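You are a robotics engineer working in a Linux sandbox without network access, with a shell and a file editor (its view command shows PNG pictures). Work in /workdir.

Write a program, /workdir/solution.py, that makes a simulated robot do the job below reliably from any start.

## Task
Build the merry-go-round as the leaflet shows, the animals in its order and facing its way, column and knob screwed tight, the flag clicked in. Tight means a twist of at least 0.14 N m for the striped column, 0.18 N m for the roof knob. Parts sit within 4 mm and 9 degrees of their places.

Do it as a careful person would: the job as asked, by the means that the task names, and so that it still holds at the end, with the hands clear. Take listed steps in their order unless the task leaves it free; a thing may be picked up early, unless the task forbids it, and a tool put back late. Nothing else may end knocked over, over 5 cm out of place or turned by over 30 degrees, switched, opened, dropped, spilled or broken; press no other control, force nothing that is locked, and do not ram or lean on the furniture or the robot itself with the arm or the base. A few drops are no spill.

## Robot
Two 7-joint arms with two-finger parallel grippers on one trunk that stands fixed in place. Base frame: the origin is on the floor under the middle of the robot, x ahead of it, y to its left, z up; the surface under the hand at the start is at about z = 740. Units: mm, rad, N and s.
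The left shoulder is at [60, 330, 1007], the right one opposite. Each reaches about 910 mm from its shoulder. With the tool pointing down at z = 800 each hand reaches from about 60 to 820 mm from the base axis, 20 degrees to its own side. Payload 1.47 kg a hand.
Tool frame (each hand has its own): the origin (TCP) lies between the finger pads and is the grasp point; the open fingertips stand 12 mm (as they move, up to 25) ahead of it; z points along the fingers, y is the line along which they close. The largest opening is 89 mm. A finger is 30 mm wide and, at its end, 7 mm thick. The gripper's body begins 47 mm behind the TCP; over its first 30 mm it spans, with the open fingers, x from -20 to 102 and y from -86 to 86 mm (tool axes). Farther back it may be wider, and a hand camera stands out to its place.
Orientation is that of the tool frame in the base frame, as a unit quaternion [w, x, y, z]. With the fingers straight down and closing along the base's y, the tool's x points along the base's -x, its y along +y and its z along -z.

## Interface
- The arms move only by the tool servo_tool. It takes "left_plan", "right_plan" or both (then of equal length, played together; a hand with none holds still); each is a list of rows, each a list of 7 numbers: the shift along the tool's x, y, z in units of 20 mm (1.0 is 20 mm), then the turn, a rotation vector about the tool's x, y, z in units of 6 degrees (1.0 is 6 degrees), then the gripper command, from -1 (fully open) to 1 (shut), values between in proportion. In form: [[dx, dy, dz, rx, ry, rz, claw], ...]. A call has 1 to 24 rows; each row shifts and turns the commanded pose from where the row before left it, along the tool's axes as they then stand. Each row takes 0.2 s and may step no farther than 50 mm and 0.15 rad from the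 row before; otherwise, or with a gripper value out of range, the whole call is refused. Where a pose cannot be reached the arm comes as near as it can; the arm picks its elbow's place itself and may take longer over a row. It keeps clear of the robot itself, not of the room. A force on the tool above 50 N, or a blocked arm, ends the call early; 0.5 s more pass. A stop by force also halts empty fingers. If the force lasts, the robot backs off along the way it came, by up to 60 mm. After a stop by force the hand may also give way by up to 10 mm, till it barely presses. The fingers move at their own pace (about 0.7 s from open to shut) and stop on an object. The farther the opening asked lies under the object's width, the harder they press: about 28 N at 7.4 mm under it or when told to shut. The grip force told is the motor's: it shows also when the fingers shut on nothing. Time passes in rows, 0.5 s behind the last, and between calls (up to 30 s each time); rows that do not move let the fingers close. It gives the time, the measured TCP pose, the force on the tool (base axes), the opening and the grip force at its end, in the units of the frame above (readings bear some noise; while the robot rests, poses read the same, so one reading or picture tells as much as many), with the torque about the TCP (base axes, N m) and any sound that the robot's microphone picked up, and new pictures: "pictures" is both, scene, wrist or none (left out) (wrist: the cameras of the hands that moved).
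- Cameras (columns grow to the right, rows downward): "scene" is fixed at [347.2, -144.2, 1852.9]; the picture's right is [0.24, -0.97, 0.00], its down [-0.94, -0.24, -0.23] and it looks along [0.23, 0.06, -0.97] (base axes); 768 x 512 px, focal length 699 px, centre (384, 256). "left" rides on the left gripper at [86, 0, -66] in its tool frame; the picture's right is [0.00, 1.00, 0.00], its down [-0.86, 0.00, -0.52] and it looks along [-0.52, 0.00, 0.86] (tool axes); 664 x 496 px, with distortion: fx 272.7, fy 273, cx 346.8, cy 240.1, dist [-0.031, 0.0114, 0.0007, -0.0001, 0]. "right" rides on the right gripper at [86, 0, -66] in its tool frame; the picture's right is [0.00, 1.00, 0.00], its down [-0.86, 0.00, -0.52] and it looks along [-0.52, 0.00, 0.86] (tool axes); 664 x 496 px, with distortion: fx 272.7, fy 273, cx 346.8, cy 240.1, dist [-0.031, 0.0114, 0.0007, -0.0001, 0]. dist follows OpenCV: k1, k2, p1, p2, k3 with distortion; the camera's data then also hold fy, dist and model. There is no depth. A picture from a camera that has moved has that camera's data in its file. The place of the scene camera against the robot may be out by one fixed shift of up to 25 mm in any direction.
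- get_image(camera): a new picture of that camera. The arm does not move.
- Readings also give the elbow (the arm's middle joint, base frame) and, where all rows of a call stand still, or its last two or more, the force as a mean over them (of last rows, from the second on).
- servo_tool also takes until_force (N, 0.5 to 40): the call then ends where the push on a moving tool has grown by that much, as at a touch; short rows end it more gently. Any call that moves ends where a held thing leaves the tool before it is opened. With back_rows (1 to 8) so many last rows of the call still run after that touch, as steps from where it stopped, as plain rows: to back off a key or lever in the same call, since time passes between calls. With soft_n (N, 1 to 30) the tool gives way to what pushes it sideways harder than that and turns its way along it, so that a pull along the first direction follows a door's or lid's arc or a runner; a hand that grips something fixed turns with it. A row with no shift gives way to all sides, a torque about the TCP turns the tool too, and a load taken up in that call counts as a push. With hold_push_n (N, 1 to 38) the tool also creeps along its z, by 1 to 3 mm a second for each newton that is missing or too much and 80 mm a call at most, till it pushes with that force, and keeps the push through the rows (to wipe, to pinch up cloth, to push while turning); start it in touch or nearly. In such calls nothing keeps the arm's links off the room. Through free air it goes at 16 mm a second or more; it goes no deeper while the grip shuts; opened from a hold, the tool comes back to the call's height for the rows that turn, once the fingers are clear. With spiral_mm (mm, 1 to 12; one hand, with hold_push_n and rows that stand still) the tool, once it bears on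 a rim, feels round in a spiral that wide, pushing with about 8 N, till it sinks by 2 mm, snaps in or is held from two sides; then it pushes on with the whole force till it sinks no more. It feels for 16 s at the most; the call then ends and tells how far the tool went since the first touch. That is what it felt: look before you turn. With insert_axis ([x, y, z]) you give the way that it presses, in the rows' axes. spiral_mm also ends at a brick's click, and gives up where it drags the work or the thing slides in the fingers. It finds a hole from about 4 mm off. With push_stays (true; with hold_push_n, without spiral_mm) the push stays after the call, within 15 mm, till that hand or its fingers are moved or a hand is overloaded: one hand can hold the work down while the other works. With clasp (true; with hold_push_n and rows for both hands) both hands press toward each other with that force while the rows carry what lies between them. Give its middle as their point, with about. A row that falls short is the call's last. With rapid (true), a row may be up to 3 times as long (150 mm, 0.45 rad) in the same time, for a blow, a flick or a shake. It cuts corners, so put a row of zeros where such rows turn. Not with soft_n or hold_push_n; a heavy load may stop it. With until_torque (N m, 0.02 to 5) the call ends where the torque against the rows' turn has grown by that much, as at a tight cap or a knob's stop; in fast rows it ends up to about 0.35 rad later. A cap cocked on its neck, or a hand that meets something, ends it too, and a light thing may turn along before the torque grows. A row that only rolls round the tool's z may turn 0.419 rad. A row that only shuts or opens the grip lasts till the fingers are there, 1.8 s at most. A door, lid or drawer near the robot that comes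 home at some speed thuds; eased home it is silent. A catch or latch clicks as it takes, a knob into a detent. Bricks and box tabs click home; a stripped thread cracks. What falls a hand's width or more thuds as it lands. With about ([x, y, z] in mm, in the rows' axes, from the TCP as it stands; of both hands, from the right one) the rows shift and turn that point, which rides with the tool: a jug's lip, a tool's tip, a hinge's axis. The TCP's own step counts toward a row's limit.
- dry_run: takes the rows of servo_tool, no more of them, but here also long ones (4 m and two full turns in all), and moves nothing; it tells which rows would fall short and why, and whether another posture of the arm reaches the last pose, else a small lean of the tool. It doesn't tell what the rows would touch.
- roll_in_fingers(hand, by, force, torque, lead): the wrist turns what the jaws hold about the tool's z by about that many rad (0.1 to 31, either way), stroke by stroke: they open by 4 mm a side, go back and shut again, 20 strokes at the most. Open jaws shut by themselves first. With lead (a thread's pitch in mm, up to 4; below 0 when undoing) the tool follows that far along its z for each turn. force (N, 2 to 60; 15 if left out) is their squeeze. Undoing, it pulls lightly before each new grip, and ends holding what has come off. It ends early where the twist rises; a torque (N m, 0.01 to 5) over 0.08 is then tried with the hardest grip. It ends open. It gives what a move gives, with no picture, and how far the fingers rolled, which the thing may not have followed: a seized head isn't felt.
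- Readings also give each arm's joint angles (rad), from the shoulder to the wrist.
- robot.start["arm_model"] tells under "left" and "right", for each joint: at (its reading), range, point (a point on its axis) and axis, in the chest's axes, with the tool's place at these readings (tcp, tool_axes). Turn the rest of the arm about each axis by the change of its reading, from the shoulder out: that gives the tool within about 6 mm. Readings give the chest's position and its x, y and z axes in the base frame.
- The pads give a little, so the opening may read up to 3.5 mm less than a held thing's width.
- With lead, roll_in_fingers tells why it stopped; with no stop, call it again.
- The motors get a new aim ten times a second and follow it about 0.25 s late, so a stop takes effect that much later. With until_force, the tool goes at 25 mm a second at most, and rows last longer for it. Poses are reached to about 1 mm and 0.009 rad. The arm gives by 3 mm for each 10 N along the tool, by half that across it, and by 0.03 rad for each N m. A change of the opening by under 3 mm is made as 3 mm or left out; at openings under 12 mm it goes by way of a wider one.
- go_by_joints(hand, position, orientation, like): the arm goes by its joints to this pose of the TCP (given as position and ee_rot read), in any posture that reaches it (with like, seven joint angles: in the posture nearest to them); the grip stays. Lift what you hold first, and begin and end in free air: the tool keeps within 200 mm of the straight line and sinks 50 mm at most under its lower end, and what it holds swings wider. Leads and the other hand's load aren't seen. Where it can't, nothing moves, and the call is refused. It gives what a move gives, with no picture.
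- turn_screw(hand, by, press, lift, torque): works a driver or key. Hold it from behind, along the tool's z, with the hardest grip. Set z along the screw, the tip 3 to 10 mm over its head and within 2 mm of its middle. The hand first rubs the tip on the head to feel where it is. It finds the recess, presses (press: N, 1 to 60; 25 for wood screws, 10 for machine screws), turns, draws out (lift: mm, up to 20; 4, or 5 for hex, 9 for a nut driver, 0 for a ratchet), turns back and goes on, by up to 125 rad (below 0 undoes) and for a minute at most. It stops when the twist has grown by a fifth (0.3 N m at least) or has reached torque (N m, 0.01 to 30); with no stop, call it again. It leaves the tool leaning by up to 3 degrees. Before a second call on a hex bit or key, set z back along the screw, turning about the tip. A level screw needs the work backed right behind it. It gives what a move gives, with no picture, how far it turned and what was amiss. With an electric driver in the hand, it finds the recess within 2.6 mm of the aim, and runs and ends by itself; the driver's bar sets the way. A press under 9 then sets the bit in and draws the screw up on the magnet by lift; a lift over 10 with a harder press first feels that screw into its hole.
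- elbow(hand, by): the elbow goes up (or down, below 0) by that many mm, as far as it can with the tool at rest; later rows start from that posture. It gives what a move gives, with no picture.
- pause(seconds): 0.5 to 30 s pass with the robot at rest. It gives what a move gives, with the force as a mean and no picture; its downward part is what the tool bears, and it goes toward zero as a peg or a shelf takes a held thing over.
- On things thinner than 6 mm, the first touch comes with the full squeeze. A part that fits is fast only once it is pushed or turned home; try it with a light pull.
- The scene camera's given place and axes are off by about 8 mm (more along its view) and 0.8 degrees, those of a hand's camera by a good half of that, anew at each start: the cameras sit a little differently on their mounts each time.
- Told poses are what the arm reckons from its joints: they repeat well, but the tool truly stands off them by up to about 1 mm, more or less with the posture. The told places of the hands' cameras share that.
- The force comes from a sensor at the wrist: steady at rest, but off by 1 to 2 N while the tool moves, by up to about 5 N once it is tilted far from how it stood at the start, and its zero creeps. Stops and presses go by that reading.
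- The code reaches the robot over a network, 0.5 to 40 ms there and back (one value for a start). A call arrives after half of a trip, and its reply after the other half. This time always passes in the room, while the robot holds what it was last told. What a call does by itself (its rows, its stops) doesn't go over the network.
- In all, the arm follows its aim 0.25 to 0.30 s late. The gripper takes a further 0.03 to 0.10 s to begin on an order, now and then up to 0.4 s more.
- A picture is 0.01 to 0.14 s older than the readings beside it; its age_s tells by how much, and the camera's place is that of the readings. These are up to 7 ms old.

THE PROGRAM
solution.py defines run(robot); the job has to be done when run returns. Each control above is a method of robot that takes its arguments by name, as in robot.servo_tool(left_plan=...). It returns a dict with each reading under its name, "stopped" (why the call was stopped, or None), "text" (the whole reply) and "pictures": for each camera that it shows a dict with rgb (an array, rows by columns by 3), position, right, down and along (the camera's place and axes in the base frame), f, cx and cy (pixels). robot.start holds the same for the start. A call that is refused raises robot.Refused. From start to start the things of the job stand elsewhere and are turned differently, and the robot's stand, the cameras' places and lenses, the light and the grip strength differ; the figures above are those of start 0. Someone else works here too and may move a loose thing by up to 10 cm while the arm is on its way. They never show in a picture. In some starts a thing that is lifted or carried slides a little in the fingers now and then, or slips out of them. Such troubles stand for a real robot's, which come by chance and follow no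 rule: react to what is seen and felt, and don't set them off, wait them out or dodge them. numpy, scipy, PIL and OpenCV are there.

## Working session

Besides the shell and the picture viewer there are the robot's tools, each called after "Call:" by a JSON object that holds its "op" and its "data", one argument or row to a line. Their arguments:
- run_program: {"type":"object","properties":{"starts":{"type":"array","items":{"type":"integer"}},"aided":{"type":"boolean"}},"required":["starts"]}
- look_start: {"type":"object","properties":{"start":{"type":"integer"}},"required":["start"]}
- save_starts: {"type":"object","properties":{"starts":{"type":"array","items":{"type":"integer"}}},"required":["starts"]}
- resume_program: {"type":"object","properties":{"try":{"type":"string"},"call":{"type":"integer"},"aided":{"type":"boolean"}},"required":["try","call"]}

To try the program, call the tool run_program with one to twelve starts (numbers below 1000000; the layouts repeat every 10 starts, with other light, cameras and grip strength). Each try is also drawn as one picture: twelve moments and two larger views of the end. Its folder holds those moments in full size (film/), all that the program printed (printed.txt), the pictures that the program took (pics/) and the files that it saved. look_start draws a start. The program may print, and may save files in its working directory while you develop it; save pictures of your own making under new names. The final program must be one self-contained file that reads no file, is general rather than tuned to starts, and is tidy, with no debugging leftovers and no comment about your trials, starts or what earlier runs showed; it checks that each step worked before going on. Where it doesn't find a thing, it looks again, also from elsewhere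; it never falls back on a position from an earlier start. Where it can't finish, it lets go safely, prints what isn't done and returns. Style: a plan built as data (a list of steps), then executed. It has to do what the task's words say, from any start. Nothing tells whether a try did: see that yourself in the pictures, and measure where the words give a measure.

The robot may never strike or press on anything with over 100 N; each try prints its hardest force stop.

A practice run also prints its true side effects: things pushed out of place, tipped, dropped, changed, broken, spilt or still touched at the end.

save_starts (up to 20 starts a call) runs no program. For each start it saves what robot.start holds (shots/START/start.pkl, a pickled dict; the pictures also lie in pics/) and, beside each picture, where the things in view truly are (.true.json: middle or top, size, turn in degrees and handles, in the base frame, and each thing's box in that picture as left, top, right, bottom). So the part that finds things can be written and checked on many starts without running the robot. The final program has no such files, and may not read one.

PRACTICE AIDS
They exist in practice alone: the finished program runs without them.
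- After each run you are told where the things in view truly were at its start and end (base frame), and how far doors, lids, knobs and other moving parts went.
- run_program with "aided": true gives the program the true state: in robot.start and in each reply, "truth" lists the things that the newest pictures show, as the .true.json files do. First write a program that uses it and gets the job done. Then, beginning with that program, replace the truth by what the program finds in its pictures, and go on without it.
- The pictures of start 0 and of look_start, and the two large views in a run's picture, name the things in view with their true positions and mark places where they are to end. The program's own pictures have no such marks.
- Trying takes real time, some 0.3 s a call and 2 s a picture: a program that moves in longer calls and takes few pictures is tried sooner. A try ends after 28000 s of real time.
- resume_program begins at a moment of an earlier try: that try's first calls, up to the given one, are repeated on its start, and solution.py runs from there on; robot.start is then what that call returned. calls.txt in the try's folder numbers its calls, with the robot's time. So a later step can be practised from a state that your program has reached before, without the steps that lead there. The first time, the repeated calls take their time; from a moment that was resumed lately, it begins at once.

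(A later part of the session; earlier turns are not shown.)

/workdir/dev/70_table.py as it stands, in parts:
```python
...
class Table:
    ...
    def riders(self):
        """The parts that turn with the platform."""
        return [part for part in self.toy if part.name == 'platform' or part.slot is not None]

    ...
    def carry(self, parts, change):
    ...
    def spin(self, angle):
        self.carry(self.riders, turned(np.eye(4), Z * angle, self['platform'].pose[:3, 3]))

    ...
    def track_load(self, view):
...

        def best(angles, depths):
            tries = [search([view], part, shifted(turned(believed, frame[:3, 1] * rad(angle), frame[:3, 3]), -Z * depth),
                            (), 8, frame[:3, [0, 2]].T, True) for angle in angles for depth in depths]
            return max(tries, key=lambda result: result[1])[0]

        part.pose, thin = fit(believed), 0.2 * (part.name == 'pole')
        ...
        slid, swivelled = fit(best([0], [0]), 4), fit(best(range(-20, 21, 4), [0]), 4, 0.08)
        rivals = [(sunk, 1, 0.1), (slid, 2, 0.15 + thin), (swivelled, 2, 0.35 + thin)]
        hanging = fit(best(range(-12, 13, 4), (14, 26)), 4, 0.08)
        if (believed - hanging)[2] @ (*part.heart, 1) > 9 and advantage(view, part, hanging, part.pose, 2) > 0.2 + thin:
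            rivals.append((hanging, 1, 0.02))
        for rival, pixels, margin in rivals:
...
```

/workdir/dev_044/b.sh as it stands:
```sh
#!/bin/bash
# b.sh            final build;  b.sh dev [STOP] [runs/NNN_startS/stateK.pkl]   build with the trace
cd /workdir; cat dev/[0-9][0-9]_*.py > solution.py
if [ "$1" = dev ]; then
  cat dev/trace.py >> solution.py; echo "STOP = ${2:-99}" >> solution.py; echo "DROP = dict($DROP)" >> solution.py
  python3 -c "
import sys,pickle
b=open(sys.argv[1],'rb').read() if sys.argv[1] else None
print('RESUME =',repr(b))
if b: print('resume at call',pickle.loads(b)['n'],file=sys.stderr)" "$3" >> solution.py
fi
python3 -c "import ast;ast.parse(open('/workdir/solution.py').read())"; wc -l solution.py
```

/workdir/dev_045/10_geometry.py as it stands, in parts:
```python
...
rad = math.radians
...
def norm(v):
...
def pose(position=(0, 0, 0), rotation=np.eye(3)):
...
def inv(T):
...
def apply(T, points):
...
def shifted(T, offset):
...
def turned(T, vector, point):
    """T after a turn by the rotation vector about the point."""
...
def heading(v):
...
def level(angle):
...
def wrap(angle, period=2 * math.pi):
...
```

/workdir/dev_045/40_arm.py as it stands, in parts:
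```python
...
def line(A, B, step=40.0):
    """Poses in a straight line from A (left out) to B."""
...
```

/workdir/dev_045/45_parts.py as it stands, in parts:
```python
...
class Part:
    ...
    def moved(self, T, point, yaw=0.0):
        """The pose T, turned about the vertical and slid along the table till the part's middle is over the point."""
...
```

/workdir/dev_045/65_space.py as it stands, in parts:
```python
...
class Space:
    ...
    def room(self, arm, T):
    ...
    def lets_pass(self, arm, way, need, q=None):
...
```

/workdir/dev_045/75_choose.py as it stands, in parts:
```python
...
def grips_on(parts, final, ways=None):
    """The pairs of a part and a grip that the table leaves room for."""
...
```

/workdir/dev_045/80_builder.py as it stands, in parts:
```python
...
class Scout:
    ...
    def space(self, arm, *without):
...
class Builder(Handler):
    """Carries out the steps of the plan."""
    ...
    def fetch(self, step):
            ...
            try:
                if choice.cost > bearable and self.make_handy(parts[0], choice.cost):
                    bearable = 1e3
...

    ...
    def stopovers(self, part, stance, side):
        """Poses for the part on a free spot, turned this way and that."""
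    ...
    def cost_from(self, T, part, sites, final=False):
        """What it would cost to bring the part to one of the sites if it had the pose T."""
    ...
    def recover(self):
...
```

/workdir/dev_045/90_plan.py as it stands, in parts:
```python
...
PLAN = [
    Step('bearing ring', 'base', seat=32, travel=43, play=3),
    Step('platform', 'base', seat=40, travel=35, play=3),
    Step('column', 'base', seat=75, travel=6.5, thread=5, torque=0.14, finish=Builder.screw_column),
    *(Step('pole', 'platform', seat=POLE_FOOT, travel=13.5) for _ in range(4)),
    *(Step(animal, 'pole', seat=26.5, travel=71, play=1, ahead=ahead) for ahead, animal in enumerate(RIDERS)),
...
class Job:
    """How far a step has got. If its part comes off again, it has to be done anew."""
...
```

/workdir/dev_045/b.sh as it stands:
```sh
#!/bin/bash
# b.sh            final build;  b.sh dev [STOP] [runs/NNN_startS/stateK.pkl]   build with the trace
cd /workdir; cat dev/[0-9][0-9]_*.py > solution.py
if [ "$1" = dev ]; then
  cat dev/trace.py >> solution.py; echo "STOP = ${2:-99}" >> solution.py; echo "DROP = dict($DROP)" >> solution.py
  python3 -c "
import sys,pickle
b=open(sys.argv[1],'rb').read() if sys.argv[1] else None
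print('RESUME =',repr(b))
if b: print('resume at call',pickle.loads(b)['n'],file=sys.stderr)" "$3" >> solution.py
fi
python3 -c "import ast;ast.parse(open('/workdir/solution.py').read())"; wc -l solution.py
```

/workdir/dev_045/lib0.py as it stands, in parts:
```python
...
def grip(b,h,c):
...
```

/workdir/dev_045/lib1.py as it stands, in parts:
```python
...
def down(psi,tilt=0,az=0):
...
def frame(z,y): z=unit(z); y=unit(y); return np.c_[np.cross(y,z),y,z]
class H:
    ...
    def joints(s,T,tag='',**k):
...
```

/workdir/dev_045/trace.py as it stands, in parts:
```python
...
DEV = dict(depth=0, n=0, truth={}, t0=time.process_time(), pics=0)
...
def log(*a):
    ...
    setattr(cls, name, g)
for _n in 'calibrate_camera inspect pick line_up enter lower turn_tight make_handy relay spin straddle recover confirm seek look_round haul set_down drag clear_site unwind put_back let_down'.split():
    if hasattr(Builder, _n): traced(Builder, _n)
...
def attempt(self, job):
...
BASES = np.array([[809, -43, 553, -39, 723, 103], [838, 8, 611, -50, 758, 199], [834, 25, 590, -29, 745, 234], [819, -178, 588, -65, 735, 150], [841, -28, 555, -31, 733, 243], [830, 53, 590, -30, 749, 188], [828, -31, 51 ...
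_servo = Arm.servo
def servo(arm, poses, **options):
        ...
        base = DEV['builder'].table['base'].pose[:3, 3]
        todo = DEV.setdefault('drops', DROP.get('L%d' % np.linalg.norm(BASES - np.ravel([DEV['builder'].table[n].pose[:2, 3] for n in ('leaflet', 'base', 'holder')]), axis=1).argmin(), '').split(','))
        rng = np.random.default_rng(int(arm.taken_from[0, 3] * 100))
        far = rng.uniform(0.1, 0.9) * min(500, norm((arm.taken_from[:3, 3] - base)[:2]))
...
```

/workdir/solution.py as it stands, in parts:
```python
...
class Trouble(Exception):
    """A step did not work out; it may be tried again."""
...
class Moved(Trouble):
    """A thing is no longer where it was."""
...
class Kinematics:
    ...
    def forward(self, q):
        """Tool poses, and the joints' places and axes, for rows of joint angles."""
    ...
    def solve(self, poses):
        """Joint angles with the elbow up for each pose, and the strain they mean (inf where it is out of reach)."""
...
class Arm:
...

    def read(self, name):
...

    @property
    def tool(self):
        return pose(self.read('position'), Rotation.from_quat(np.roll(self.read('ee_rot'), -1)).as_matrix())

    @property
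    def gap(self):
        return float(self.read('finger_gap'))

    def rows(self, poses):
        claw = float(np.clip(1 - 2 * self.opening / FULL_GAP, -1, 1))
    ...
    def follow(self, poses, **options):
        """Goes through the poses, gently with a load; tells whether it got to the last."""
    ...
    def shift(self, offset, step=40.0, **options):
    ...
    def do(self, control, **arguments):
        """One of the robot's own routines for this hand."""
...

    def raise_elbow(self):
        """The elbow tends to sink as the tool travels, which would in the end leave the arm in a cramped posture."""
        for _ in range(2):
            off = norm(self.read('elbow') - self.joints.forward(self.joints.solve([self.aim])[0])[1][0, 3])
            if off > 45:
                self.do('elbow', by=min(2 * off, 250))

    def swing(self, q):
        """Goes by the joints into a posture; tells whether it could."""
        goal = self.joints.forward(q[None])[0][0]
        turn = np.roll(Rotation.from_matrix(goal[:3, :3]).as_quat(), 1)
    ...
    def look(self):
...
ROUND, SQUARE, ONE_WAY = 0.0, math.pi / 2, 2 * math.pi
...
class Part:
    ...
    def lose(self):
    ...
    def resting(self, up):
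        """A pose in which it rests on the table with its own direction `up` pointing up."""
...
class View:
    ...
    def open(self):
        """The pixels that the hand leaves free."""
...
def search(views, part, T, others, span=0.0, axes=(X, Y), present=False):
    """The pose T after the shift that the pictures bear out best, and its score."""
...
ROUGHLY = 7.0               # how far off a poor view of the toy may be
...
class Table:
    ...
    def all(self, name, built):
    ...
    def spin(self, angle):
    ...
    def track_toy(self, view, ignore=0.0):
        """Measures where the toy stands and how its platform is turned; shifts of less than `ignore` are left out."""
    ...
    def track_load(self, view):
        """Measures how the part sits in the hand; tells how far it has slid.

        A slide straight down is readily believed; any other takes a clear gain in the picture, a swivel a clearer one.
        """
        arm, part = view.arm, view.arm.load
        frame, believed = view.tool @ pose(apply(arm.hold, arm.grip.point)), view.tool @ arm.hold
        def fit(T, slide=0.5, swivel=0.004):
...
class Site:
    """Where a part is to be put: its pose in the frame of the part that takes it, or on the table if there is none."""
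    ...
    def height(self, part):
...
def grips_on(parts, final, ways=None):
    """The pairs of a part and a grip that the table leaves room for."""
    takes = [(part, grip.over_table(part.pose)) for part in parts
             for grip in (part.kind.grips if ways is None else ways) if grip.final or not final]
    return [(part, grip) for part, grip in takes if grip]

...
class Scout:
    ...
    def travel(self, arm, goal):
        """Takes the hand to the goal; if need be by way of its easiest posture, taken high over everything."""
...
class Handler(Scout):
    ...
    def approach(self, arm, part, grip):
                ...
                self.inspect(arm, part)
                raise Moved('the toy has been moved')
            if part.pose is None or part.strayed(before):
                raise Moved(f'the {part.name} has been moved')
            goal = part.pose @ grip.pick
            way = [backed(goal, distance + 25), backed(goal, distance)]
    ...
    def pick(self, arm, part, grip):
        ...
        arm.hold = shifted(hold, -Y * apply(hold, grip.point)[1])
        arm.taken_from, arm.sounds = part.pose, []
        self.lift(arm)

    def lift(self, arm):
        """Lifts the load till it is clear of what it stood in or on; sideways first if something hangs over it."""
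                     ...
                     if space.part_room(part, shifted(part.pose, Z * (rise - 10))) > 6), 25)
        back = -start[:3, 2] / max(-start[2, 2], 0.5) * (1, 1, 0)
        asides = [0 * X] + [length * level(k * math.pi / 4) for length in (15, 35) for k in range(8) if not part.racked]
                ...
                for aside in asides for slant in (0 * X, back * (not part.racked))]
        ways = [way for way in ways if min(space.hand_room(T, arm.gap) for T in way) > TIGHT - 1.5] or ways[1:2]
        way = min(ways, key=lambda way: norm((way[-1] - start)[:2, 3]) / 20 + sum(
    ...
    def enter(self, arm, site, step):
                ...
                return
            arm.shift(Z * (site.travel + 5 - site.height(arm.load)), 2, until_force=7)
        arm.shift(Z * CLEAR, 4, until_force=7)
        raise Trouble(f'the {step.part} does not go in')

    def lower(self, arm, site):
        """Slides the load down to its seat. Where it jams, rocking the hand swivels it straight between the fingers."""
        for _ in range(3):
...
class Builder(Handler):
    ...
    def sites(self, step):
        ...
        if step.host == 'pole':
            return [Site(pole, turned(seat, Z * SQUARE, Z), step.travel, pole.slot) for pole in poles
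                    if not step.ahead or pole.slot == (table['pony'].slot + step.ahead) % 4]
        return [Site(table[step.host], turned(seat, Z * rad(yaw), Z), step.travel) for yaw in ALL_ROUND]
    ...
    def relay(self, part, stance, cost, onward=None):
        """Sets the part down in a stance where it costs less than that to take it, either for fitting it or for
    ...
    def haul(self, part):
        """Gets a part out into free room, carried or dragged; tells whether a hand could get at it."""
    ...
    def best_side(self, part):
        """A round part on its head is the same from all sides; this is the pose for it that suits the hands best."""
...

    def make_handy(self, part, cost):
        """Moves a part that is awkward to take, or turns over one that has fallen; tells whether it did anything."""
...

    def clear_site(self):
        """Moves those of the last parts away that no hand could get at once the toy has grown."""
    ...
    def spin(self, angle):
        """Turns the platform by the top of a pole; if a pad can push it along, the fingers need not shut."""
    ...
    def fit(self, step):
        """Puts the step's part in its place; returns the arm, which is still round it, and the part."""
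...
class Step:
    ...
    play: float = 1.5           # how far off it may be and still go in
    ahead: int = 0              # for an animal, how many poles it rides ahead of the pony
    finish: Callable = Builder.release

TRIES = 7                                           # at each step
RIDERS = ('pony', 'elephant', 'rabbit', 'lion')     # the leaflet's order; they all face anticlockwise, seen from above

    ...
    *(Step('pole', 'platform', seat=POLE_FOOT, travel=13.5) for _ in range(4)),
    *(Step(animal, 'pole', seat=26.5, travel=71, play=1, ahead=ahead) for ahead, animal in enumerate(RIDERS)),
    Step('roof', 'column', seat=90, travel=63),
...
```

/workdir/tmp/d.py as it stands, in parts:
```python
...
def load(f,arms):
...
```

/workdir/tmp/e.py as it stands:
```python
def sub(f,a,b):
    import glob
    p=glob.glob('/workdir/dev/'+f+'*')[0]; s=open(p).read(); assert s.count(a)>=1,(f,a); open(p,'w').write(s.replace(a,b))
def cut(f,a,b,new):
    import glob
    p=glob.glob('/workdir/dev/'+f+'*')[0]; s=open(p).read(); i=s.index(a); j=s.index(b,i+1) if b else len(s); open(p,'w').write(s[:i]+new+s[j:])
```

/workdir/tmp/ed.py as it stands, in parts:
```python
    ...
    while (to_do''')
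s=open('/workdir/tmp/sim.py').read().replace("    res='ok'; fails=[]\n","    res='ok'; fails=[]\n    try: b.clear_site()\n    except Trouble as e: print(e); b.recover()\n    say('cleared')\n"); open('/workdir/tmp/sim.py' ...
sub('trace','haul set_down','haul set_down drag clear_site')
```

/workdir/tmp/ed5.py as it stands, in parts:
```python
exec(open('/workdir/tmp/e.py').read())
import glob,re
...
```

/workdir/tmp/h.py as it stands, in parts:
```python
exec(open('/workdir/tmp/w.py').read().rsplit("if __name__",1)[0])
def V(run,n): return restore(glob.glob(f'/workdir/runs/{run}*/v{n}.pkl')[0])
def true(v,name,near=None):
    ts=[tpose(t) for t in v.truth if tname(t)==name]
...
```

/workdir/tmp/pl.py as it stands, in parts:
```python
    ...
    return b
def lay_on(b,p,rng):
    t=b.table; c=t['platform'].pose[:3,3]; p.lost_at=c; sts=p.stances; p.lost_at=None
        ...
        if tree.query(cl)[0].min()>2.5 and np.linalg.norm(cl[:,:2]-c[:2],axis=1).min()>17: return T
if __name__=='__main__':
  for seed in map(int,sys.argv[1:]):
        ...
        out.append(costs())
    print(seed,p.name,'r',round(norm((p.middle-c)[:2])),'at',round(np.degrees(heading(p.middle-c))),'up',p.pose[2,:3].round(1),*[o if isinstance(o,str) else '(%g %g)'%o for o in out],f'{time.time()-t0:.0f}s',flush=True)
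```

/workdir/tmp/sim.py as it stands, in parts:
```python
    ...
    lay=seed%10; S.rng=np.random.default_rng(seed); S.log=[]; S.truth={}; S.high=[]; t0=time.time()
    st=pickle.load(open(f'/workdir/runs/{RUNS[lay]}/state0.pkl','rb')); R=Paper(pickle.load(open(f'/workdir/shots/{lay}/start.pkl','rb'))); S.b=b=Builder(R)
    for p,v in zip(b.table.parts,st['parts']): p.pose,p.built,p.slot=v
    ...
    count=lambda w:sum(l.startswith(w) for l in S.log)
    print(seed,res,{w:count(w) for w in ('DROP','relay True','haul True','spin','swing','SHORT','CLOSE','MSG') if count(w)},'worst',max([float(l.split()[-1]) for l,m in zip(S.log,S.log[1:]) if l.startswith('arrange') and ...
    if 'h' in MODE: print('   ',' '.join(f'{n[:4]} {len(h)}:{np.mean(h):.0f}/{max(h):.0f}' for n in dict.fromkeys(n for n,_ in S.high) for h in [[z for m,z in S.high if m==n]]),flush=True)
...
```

```bash
cd /workdir && python3 - <<'E'
exec(open('tmp/e.py').read())
cut('40','    def raise_elbow(self):','    def swing','''    def raise_elbow(self):
        """The elbow tends to sink as the tool travels, which would in the end leave the arm in a cramped posture."""
        aim, best = self.aim, self.joints.forward(self.joints.solve([self.aim])[0])[1][0, 3]
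        for _ in range(2):
            if (off := norm(self.read('elbow') - best)) > 45:
                self.do('elbow', by=min(2 * off, 250))
        if self.aim is not aim:
            self.follow([aim])              # the tool has to be at rest for a picture

''')
sub('40','''    def rows(self, poses):''','''    @property
    def slip(self):
        """How far the load has slid since it was taken."""
        return norm(apply(self.grip.tool @ self.hold, self.grip.point) - self.grip.point)

    def rows(self, poses):''')
sub('70','''        def best(angles, depths):
            tries = [search([view], part, shifted(turned(believed, frame[:3, 1] * rad(angle), frame[:3, 3]), -Z * depth),
                            (), 8, frame[:3, [0, 2]].T, True) for angle in angles for depth in depths]
''','''        def best(angles, depths):
            swung = [turned(believed, frame[:3, 1] * rad(angle), frame[:3, 3]) for angle in angles]
            tries = [search([view], part, shifted(T, -Z * depth), (), 8, frame[:3, [0, 2]].T, True)
                     for T in swung for depth in depths]
''')
sub('70','''a swivel a clearer one.
''','''a swivel a clearer one.
        A part that has all but slipped out may be left hanging far down, and askew.
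''')
sub('70','''        rivals = [(sunk, 1, 0.1), (slid, 2, 0.15 + thin), (swivelled, 2, 0.35 + thin)]
        hanging = fit(best(range(-12, 13, 4), (14, 26)), 4, 0.08)
        if (believed - hanging)[2] @ (*part.heart, 1) > 9 and''','''        hanging = fit(best(range(-12, 13, 4), (14, 26)), 4, 0.08)
        rivals = [(sunk, 1, 0.1), (slid, 2, 0.15 + thin), (swivelled, 2, 0.35 + thin)]
        if apply(believed - hanging, part.heart)[2] > 9 and''')
sub('80','''                raise Moved('the toy has been moved')
            self.travel(arm, site.above @ inv(arm.hold))''','''                raise Moved('the toy has been moved')
            if site.host and arm.slip > 18:
                raise Moved(f'the {arm.load.name} has slid to the fingertips')
            self.travel(arm, site.above @ inv(arm.hold))''')
sub('80','''            arm.shift(Z * (site.travel + 5 - site.height(arm.load)), 2, until_force=7)
''','''            arm.shift(Z * (site.travel + 5 - site.height(arm.load)), 2, until_force=7)
            if step.host == 'pole':     # a miss may have turned the platform, or swivelled the animal
                view = arm.look()
                self.table.track_load(view)
                self.table.track_toy(view, ROUGHLY)
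''')
# taking parts off the toy
sub('45','''    @property
    def stances(self):''','''    @property
    def handy(self):
        """The stance in which it is best set down."""
        ups = self.kind.falls if self.kind.lift else self.kind.rests
        return self.resting(max(ups, key=lambda up: self.pose[2, :3] @ up))

    @property
    def stances(self):''')
sub('75','''    """The pairs of a part and a grip that the table leaves room for."""''','''    """The pairs of a part and a grip that the table leaves room for; a part of the toy has to be taken square."""''')
sub('75','''for part, grip in takes if grip]''','''for part, grip in takes if grip and (not part.built or np.allclose(grip.pick, grip.tool))]''')
sub('80','''        arm.taken_from, arm.sounds = part.pose, []
        self.lift(arm)
''','''        arm.taken_from, arm.sounds = part.pose, []
        self.lift(arm)
        part.built, part.slot = False, None
''')
cut('80','        back = -start[:3, 2] / max','        ways = [way for way in ways if min','''        free = not (part.racked or part.built)
        back = -start[:3, 2] / max(-start[2, 2], 0.5) * (1, 1, 0)
        asides = [0 * X] + [length * level(k * math.pi / 4) for length in (15, 35) for k in range(8) if free]
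        ways = [[shifted(start, aside + slant * height + Z * height) for height in (3, rise / 2, rise, max(rise, 60))]
                for aside in asides for slant in (0 * X, back * free)]
''')
sub('80','''            return [Site(pole, turned(seat, Z * SQUARE, Z), step.travel, pole.slot) for pole in poles
                    if not step.ahead or pole.slot == (table['pony'].slot + step.ahead) % 4]''','''            firsts = [part.slot - RIDERS.index(part.name) for part in table.toy if part.name in RIDERS]
            return [Site(pole, turned(seat, Z * SQUARE, Z), step.travel, pole.slot) for pole in poles
                    if all(pole.slot == (first + RIDERS.index(step.part)) % 4 for first in firsts)]''')
sub('90','''    ahead: int = 0              # for an animal, how many poles it rides ahead of the pony
''','')
sub('90','''play=1, ahead=ahead) for ahead, animal in enumerate(RIDERS)),''','''play=1) for animal in RIDERS),''')
sub('90',"# the leaflet's order; they all face anticlockwise, seen from above","# as on the leaflet: anticlockwise from above, and facing that way")
cut('80','    def make_handy(self, part, cost):','    def clear_site','''    def take_off_beside(self, part):
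        """Takes an animal or a bare pole off the platform, as near to the part as it can; tells whether it could."""
        riders = [rider for rider in self.table.riders if rider.slot is not None]
        topmost = {rider.slot: rider for rider in sorted(riders, key=lambda rider: rider.name != 'pole')}.values()
        nearest = sorted(topmost, key=lambda rider: norm(rider.middle - part.middle))
        return any(self.relay(rider, rider.handy, math.inf) for rider in nearest[:2])

    def dig_out(self, part):
        """For a part that has fallen on the platform: turns it to the front, or else clears the way to it."""
        table, axis = self.table, self.table['base'].middle
        if norm((part.middle - axis)[:2]) > 95 or table['roof'].built or not table.all('pole', built=True):
            return False
        angle = wrap(heading(-axis) - heading(part.middle - axis))
        if abs(angle) > 0.9:
            self.spin(np.clip(angle, -SQUARE, SQUARE))
            part.lose()
            return True
        while self.take_off_beside(part) and not self.haul(part):
            pass
        raise Trouble(f'the {part.name} lay hemmed in on the platform')

    def make_handy(self, part, cost):
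        """Moves a part that is awkward to take, or turns over one that has fallen; tells whether it did anything."""
        if part.kind.period == ROUND and part.pose[2, 2] < -0.99:
            part.pose = self.best_side(part)
        if self.relay(part, part.handy, cost):
            return True
        stances = [part.pose, *(part.resting(up) for up in part.kind.falls)]
        detours = (self.relay(part, stance, cost, part.handy) for stance in stances)
        return cost == math.inf and (any(detours) or self.haul(part) or self.dig_out(part))

''')
E
grep -n "def apply" -A4 dev/10_geometry.py; dev/b.sh; awk 'length>120' solution.py; python3 -m pyflakes solution.py 2>/dev/null | head
```

```text
53:def apply(T, points):
54-    return np.asarray(points, float) @ T[:3, :3].T + T[:3, 3]
55-
56-
57-def shifted(T, offset):
2550 solution.py
```

```bash
cd /workdir && python3 - <<'E'
s=open('dev/trace.py').read()
s=s.replace("clear_site unwind put_back let_down'","clear_site unwind put_back let_down dig_out take_off_beside'")
s=s.replace("""        todo = DEV.setdefault('drops', DROP.get('L%d' % np.linalg.norm(BASES - np.ravel([DEV['builder'].table[n].pose[:2, 3] for n in ('leaflet', 'base', 'holder')]), axis=1).argmin(), '').split(','))
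""","""        todo = practice()
""")
s+='''def practice():
    return DEV.setdefault('drops', DROP.get('L%d' % np.linalg.norm(BASES - np.ravel([DEV['builder'].table[n].pose[:2, 3] for n in ('leaflet', 'base', 'holder')]), axis=1).argmin(), '').split(',')) if DROP else []
_enter = Builder.enter
def enter(self, arm, site, step):
    if step.part + '@' in practice():
        practice().remove(step.part + '@'); rng = np.random.default_rng(DEV['n']); c = self.table['platform'].pose[:3, 3]; sp = self.space(arm); best = None
        for _ in range(150):
            spot = c + rng.uniform(30, 52) * level(heading(site.pose[:3, 3] - c) + rng.uniform(-1.1, 1.1))
            top = arm.load.moved(arm.aim @ arm.hold, spot, rng.uniform(-.8, .8)) @ inv(arm.hold); k = -1
            if arm.joints.solve([top])[1][0] < 6 and sp.lets_pass(arm, [arm.aim, top], 7):
                k = 0
                while k < 9 and sp.room(arm, shifted(top, -Z * 10 * (k + 1))) > 7: k += 1
            if k >= 0 and (best is None or k - norm(spot - c) / 8 > best[0]): best = k - norm(spot - c) / 8, top, shifted(top, -Z * 10 * k)
        if best:
            arm.follow([best[1], best[1], best[2], best[2]]); log('?? practice drop on the platform', arm.load.name, arm.load.middle - c)
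            arm.opening = arm.gap + 6; _servo(arm, [arm.aim]); _servo(arm, line(arm.aim, best[1], 15) + [best[1]]); arm.opening = 0; _servo(arm, [arm.aim])
            if arm.load: raise Trouble('practice drop failed')
    return _enter(self, arm, site, step)
Builder.enter = enter
_approach = Builder.approach
def approach(self, arm, part, grip):
    _approach(self, arm, part, grip)
    for mark, depth in (('_', 24), ('-', 15)):
        if part.name + mark in practice() and grip.final and not part.built:
            practice().remove(part.name + mark); arm.shift(Z * depth, 8); arm.follow([arm.aim]); part.pose = shifted(part.pose, Z * depth); log('?? practice hang', part.name, depth); DEV['hang'] = depth; break
Builder.approach = approach
_lift = Builder.lift
def lift(self, arm):
    if DEV.get('hang'): arm.taken_from = shifted(arm.taken_from, -Z * DEV.pop('hang'))
    _lift(self, arm)
Builder.lift = lift
'''
open('dev/trace.py','w').write(s)
E
cat > tmp/sim2.py <<'E'
# paper run of the dig-out
import sys; seeds=list(map(int,sys.argv[2:])); del sys.argv[2:]
exec(open('/workdir/tmp/sim.py').read())
src=open('/workdir/tmp/pl.py').read(); exec(src[src.index('def lay_on'):src.index('if __name__=',src.index('def lay_on'))])
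wrapped('take_off_beside',lambda r,p:r)
_spin=Builder.spin
def spin(b,a):
    c=b.table['platform'].pose[:3,3]; on=[p for p in b.table.loose if norm((p.middle-c)[:2])<95]; _spin(b,a)
    for p in on: p.pose=turned(p.pose,Z*a,c)
Builder.spin=spin
for seed in seeds:
    lay=seed%10; S.rng=np.random.default_rng(seed); S.log=[]; S.truth={}; S.high=[]; S.drop={}; t0=time.time(); k=7+seed%4
    st=pickle.load(open(f'/workdir/runs/044_start{110+lay}/state{k}.pkl','rb')); R=Paper(pickle.load(open(f'/workdir/shots/{lay}/start.pkl','rb'))); S.b=b=Builder(R)
    for p,v in zip(b.table.parts,st['parts']): p.pose,p.built,p.slot=v
    p=b.table[PLAN[k].part]; p.pose=lay_on(b,p,S.rng); jobs=[Job(s) for s in PLAN[:11]]; poles=b.table.all('pole',True)
    for j in jobs[:k]: j.part,j.fast,j.checked,j.tries=poles.pop() if j.step.part=='pole' else b.table[j.step.part],True,True,1
    while (todo:=[j for j in jobs if not j.done]) and todo[0].tries<3:
        try: b.attempt(todo[0])
        except Trouble as e: print(e); b.recover()
    print(seed,p.name,'LEFT' if todo else 'ok',[b.table[n].slot for n in RIDERS],' | '.join(' '.join(l.split()[:2]) if not l.startswith(('MSG','CLOSE')) else l[:60] for l in S.log if l.startswith(('pick','spin','MSG','CLOSE','haul True','SHORT'))),f'{time.time()-t0:.0f}s',flush=True)
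E
export OMP_NUM_THREADS=1; (timeout 570 python3 tmp/sim2.py f 0 7 14 19 > tmp/o1.txt 2>&1 & timeout 570 python3 tmp/sim2.py f 22 24 17 39 > tmp/o2.txt 2>&1; wait); cat tmp/o1.txt tmp/o2.txt
```

```text
0 pony ok [3, 0, 1, 2] haul True | pick pony | pick elephant | pick rabbit | pick lion 53s
7 lion ok [2, 3, 0, 1] spin 90 | spin 85 | pick pole | haul True | MSG the lion lay hemmed in on the platform | pick pole | haul True | pick pole | pick lion 141s
22 rabbit ok [1, 2, 3, 0] haul True | pick rabbit | pick rabbit | pick lion 44s
24 pony ok [0, 1, 2, 3] haul True | pick pony | pick elephant | pick rabbit | spin 90 | pick lion 39s
17 elephant ok [2, 3, 0, 1] spin 90 | haul True | pick elephant | spin 90 | spin 45 | pick elephant | pick rabbit | spin 45 | pick lion 55s
39 lion ok [3, 0, 1, 2] spin -55 | pick elephant | pick lion | haul True | MSG the lion lay hemmed in on the platform | pick elephant | pick lion | pick lion 60s
```

```bash
cd /workdir && export OMP_NUM_THREADS=1; (timeout 300 python3 tmp/sim2.py fv 14 2>&1 | while read l; do echo "$SECONDS $l"; done > tmp/o1.txt & timeout 300 python3 tmp/sl3.py '043_start10[3-9]' '045_start12[6-9]' > tmp/o2.txt 2>&1; wait); cut -c1-100 tmp/o1.txt | head -60; grep -E 'WORSE|Counter' tmp/o2.txt; tail -1 tmp/o2.txt
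```

```text
38395 arrange rabbit 5.1
38396 spin 90
38398 arrange rabbit 5.3
38399 spin 90
38401 arrange rabbit inf
38405 relay False [607. -15.] up[0. 0. 1.] z0 x-149
38408 relay False [607. -15.] up[0. 0. 1.] z0 x-149
38411 relay False [607. -15.] up[0. 0. 1.] z0 x-149
38414 relay False [607. -15.] up[0. 0. 1.] z0 x-149
38417 relay False [607. -15.] up[0. 0. 1.] z0 x-149
38420 relay False [607. -15.] up[0. 0. 1.] z0 x-149
38422 relay False [607. -15.] up[0. 0. 1.] z0 x-149
38424 relay False [607. -15.] up[0. 0. 1.] z0 x-149
38428 haul False
38429 spin 90
38433 arrange rabbit 8.2
38434 spin -90
38436 arrange rabbit inf
38440 relay False [607. -15.] up[0. 0. 1.] z0 x-149
38443 relay False [607. -15.] up[0. 0. 1.] z0 x-149
38446 relay False [607. -15.] up[0. 0. 1.] z0 x-149
38449 relay False [607. -15.] up[0. 0. 1.] z0 x-149
38452 relay False [607. -15.] up[0. 0. 1.] z0 x-149
38455 relay False [607. -15.] up[0. 0. 1.] z0 x-149
38457 relay False [607. -15.] up[0. 0. 1.] z0 x-149
38460 relay False [607. -15.] up[0. 0. 1.] z0 x-149
38463 haul False
38464 spin 90
38469 arrange rabbit 8.2
38470 spin -90
38472 arrange rabbit inf
38476 relay False [607. -15.] up[0. 0. 1.] z0 x-149
38479 relay False [607. -15.] up[0. 0. 1.] z0 x-149
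38482 relay False [607. -15.] up[0. 0. 1.] z0 x-149
38485 relay False [607. -15.] up[0. 0. 1.] z0 x-149
38488 relay False [607. -15.] up[0. 0. 1.] z0 x-149
38491 relay False [607. -15.] up[0. 0. 1.] z0 x-149
38493 relay False [607. -15.] up[0. 0. 1.] z0 x-149
38496 relay False [607. -15.] up[0. 0. 1.] z0 x-149
38499 haul False
38501 spin 90
38505 arrange rabbit 8.2
38507 spin -90
38507 MSG the rabbit cannot be picked up
38509 arrange rabbit inf
38512 relay False [607. -15.] up[0. 0. 1.] z0 x-149
38516 relay False [607. -15.] up[0. 0. 1.] z0 x-149
38519 relay False [607. -15.] up[0. 0. 1.] z0 x-149
38522 relay False [607. -15.] up[0. 0. 1.] z0 x-149
38525 relay False [607. -15.] up[0. 0. 1.] z0 x-149
38528 relay False [607. -15.] up[0. 0. 1.] z0 x-149
38530 relay False [607. -15.] up[0. 0. 1.] z0 x-149
38532 relay False [607. -15.] up[0. 0. 1.] z0 x-149
38536 haul False
38537 spin 90
38541 arrange rabbit 8.2
38542 spin -90
38544 arrange rabbit inf
38547 relay False [607. -15.] up[0. 0. 1.] z0 x-149
38550 relay False [607. -15.] up[0. 0. 1.] z0 x-149
Counter({'n': 606, 'before': np.int64(22), 'old': np.int64(18), 'new': np.int64(18)}) 0.28543573924917487
Counter({'n': 606, 'before': np.int64(22), 'old': np.int64(18), 'new': np.int64(18)}) 0.28543573924917487
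```

```bash
cd /workdir && python3 - <<'E'
exec(open('tmp/e.py').read())
sub('70','''    @property
    def missing(self):''','''    @property
    def strays(self):
        """The loose parts that have fallen on the platform."""
        platform = self['platform']
        return [part for part in self.loose if platform.built and norm(part.middle - platform.middle) < 95]

    @property
    def missing(self):''')
sub('70',"self.carry(self.riders, turned(","self.carry(self.riders + self.strays, turned(")
sub('70','"""The parts that turn with the platform."""','"""The platform, and the parts of the toy that turn with it."""')
cut('80',"        table, axis = self.table, self.table['base'].middle","        while self.take_off_beside","""        table, axis = self.table, self.table['base'].middle
        if part not in table.strays or table['roof'].built or not table.all('pole', built=True):
            return False
        angle = wrap(heading(-axis) - heading(part.middle - axis))
        if abs(angle) > 0.9:
            self.spin(np.clip(angle, -SQUARE, SQUARE))
            return True
""")
s=open('tmp/sim2.py').read(); s=s.replace("Builder.spin=spin\n",""); open('tmp/sim2.py','w').write(s)
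E
export OMP_NUM_THREADS=1; (timeout 570 python3 tmp/sim2.py f 14 19 1 8 > tmp/o1.txt 2>&1 & timeout 570 python3 tmp/sim2.py f 23 10 31 > tmp/o2.txt 2>&1; wait); cat tmp/o1.txt tmp/o2.txt
```

```text
14 rabbit ok [2, 3, 0, 1] haul True | pick rabbit | pick lion 50s
19 lion ok [3, 0, 1, 2] spin -90 | pick elephant | pick lion | CLOSE -0.6 left [463.  36. 828.] rabbit -3.5 [-1, 0, 1, 3, 6 | haul True | MSG the lion lay hemmed in on the platform | pick elephant | pick lion | pick lion | pick lion 49s
1 elephant ok [1, 2, 3, 0] haul True | pick elephant | pick rabbit | pick lion 36s
8 pony ok [3, 0, 1, 2] spin -90 | pick pole | haul True | MSG the pony lay hemmed in on the platform | pick pole | pick pony | pick elephant | pick rabbit | pick lion 69s
23 lion ok [2, 3, 0, 1] haul True | pick lion 47s
10 rabbit ok [2, 3, 0, 1] spin -90 | haul True | pick rabbit | pick rabbit | pick rabbit | spin 45 | pick lion 51s
31 lion LEFT [1, None, 3, None] spin 79 | pick elephant | MSG the lion lay hemmed in on the platform | pick elephant | pick elephant | pick elephant | pick elephant | pick elephant | pick elephant | pick elephant | pick elephant | MSG the elephant cannot be picked up | pick elephant | pick elephant | pick elephant | pick elephant | pick elephant | pick elephant | pick elephant | pick elephant | MSG the elephant cannot be picked up 181s
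```

```bash
cd /workdir && python3 - <<'E'
exec(open('tmp/e.py').read())
sub('80',"self.make_handy(parts[0], choice.cost)","self.make_handy((self.table.strays + parts)[0], choice.cost)")
E
cat > tmp/x2.py <<'E'
exec(open('/workdir/tmp/pl.py').read().rsplit("if __name__=",1)[0])
for lay in (1,4,7,9):
  b=state(lay,7); t=b.table; c=t['platform'].pose[:3,3]
  for p in t.all('pole',True):
    takes=grips_on([p],False); row=[]
    for side in (1,-1):
        sp=b.stopovers(p,p.handy,side); ch=b.best(takes,sp); row.append((round(float(ch.cost),1),ch.grip and ch.grip.name[1:3],ch.arm and round(float(b.cost_from(ch.site.pose,p,[ch.site],True)),1)))
    print(lay,round(np.degrees(heading(p.middle-c))),row)
E
OMP_NUM_THREADS=1 python3 tmp/x2.py
```

```text
1 -62 [(inf, None, None), (inf, None, None)]
1 28 [(inf, None, None), (inf, None, None)]
1 118 [(inf, None, None), (inf, None, None)]
1 -152 [(inf, None, None), (inf, None, None)]
4 -112 [(inf, None, None), (inf, None, None)]
4 157 [(inf, None, None), (inf, None, None)]
4 -22 [(inf, None, None), (inf, None, None)]
4 68 [(4.5, (180, 91), 3.5), (inf, None, None)]
7 -138 [(inf, None, None), (inf, None, None)]
7 132 [(4.9, (180, 91), 3.5), (4.9, (180, 91), 3.5)]
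7 42 [(inf, None, None), (inf, None, None)]
7 -48 [(inf, None, None), (inf, None, None)]
9 -116 [(inf, None, None), (inf, None, None)]
9 154 [(inf, None, None), (inf, None, None)]
9 64 [(4.6, (180, 91), 3.8), (4.4, (180, 91), 3.7)]
9 -26 [(inf, None, None), (inf, None, None)]
```

```bash
cd /workdir && ls && ls dev && wc -l dev/*.py solution.py solution_046.py && cat dev/b.sh
```

```text
dev
dev_031
dev_034
dev_035
dev_036
dev_040
dev_041
dev_042
dev_043
dev_044
dev_045
pics
runs
shots
solution.py
solution_046.py
start0
tmp
10_geometry.py
20_mesh.py
25_shapes.py
30_gripper.py
40_arm.py
45_parts.py
50_views.py
55_fit.py
60_find.py
65_space.py
70_table.py
75_choose.py
80_builder.py
90_plan.py
animals.txt
b.sh
dbg.py
lib0.py
lib1.py
trace.py
x.sh
y.sh
    98 dev/10_geometry.py
    72 dev/20_mesh.py
    80 dev/25_shapes.py
    39 dev/30_gripper.py
   208 dev/40_arm.py
   235 dev/45_parts.py
   217 dev/50_views.py
   105 dev/55_fit.py
   209 dev/60_find.py
   117 dev/65_space.py
   226 dev/70_table.py
    90 dev/75_choose.py
   800 dev/80_builder.py
    59 dev/90_plan.py
    10 dev/dbg.py
    84 dev/lib0.py
    53 dev/lib1.py
   166 dev/trace.py
  2550 solution.py
  2501 solution_046.py
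  7919 total
#!/bin/bash
# b.sh            final build;  b.sh dev [STOP] [runs/NNN_startS/stateK.pkl]   build with the trace
cd /workdir; cat dev/[0-9][0-9]_*.py > solution.py
if [ "$1" = dev ]; then
  cat dev/trace.py >> solution.py; echo "STOP = ${2:-99}" >> solution.py; echo "DROP = dict($DROP)" >> solution.py
  python3 -c "
import sys,pickle
b=open(sys.argv[1],'rb').read() if sys.argv[1] else None
print('RESUME =',repr(b))
if b: print('resume at call',pickle.loads(b)['n'],file=sys.stderr)" "$3" >> solution.py
fi
python3 -c "import ast;ast.parse(open('/workdir/solution.py').read())"; wc -l solution.py
```

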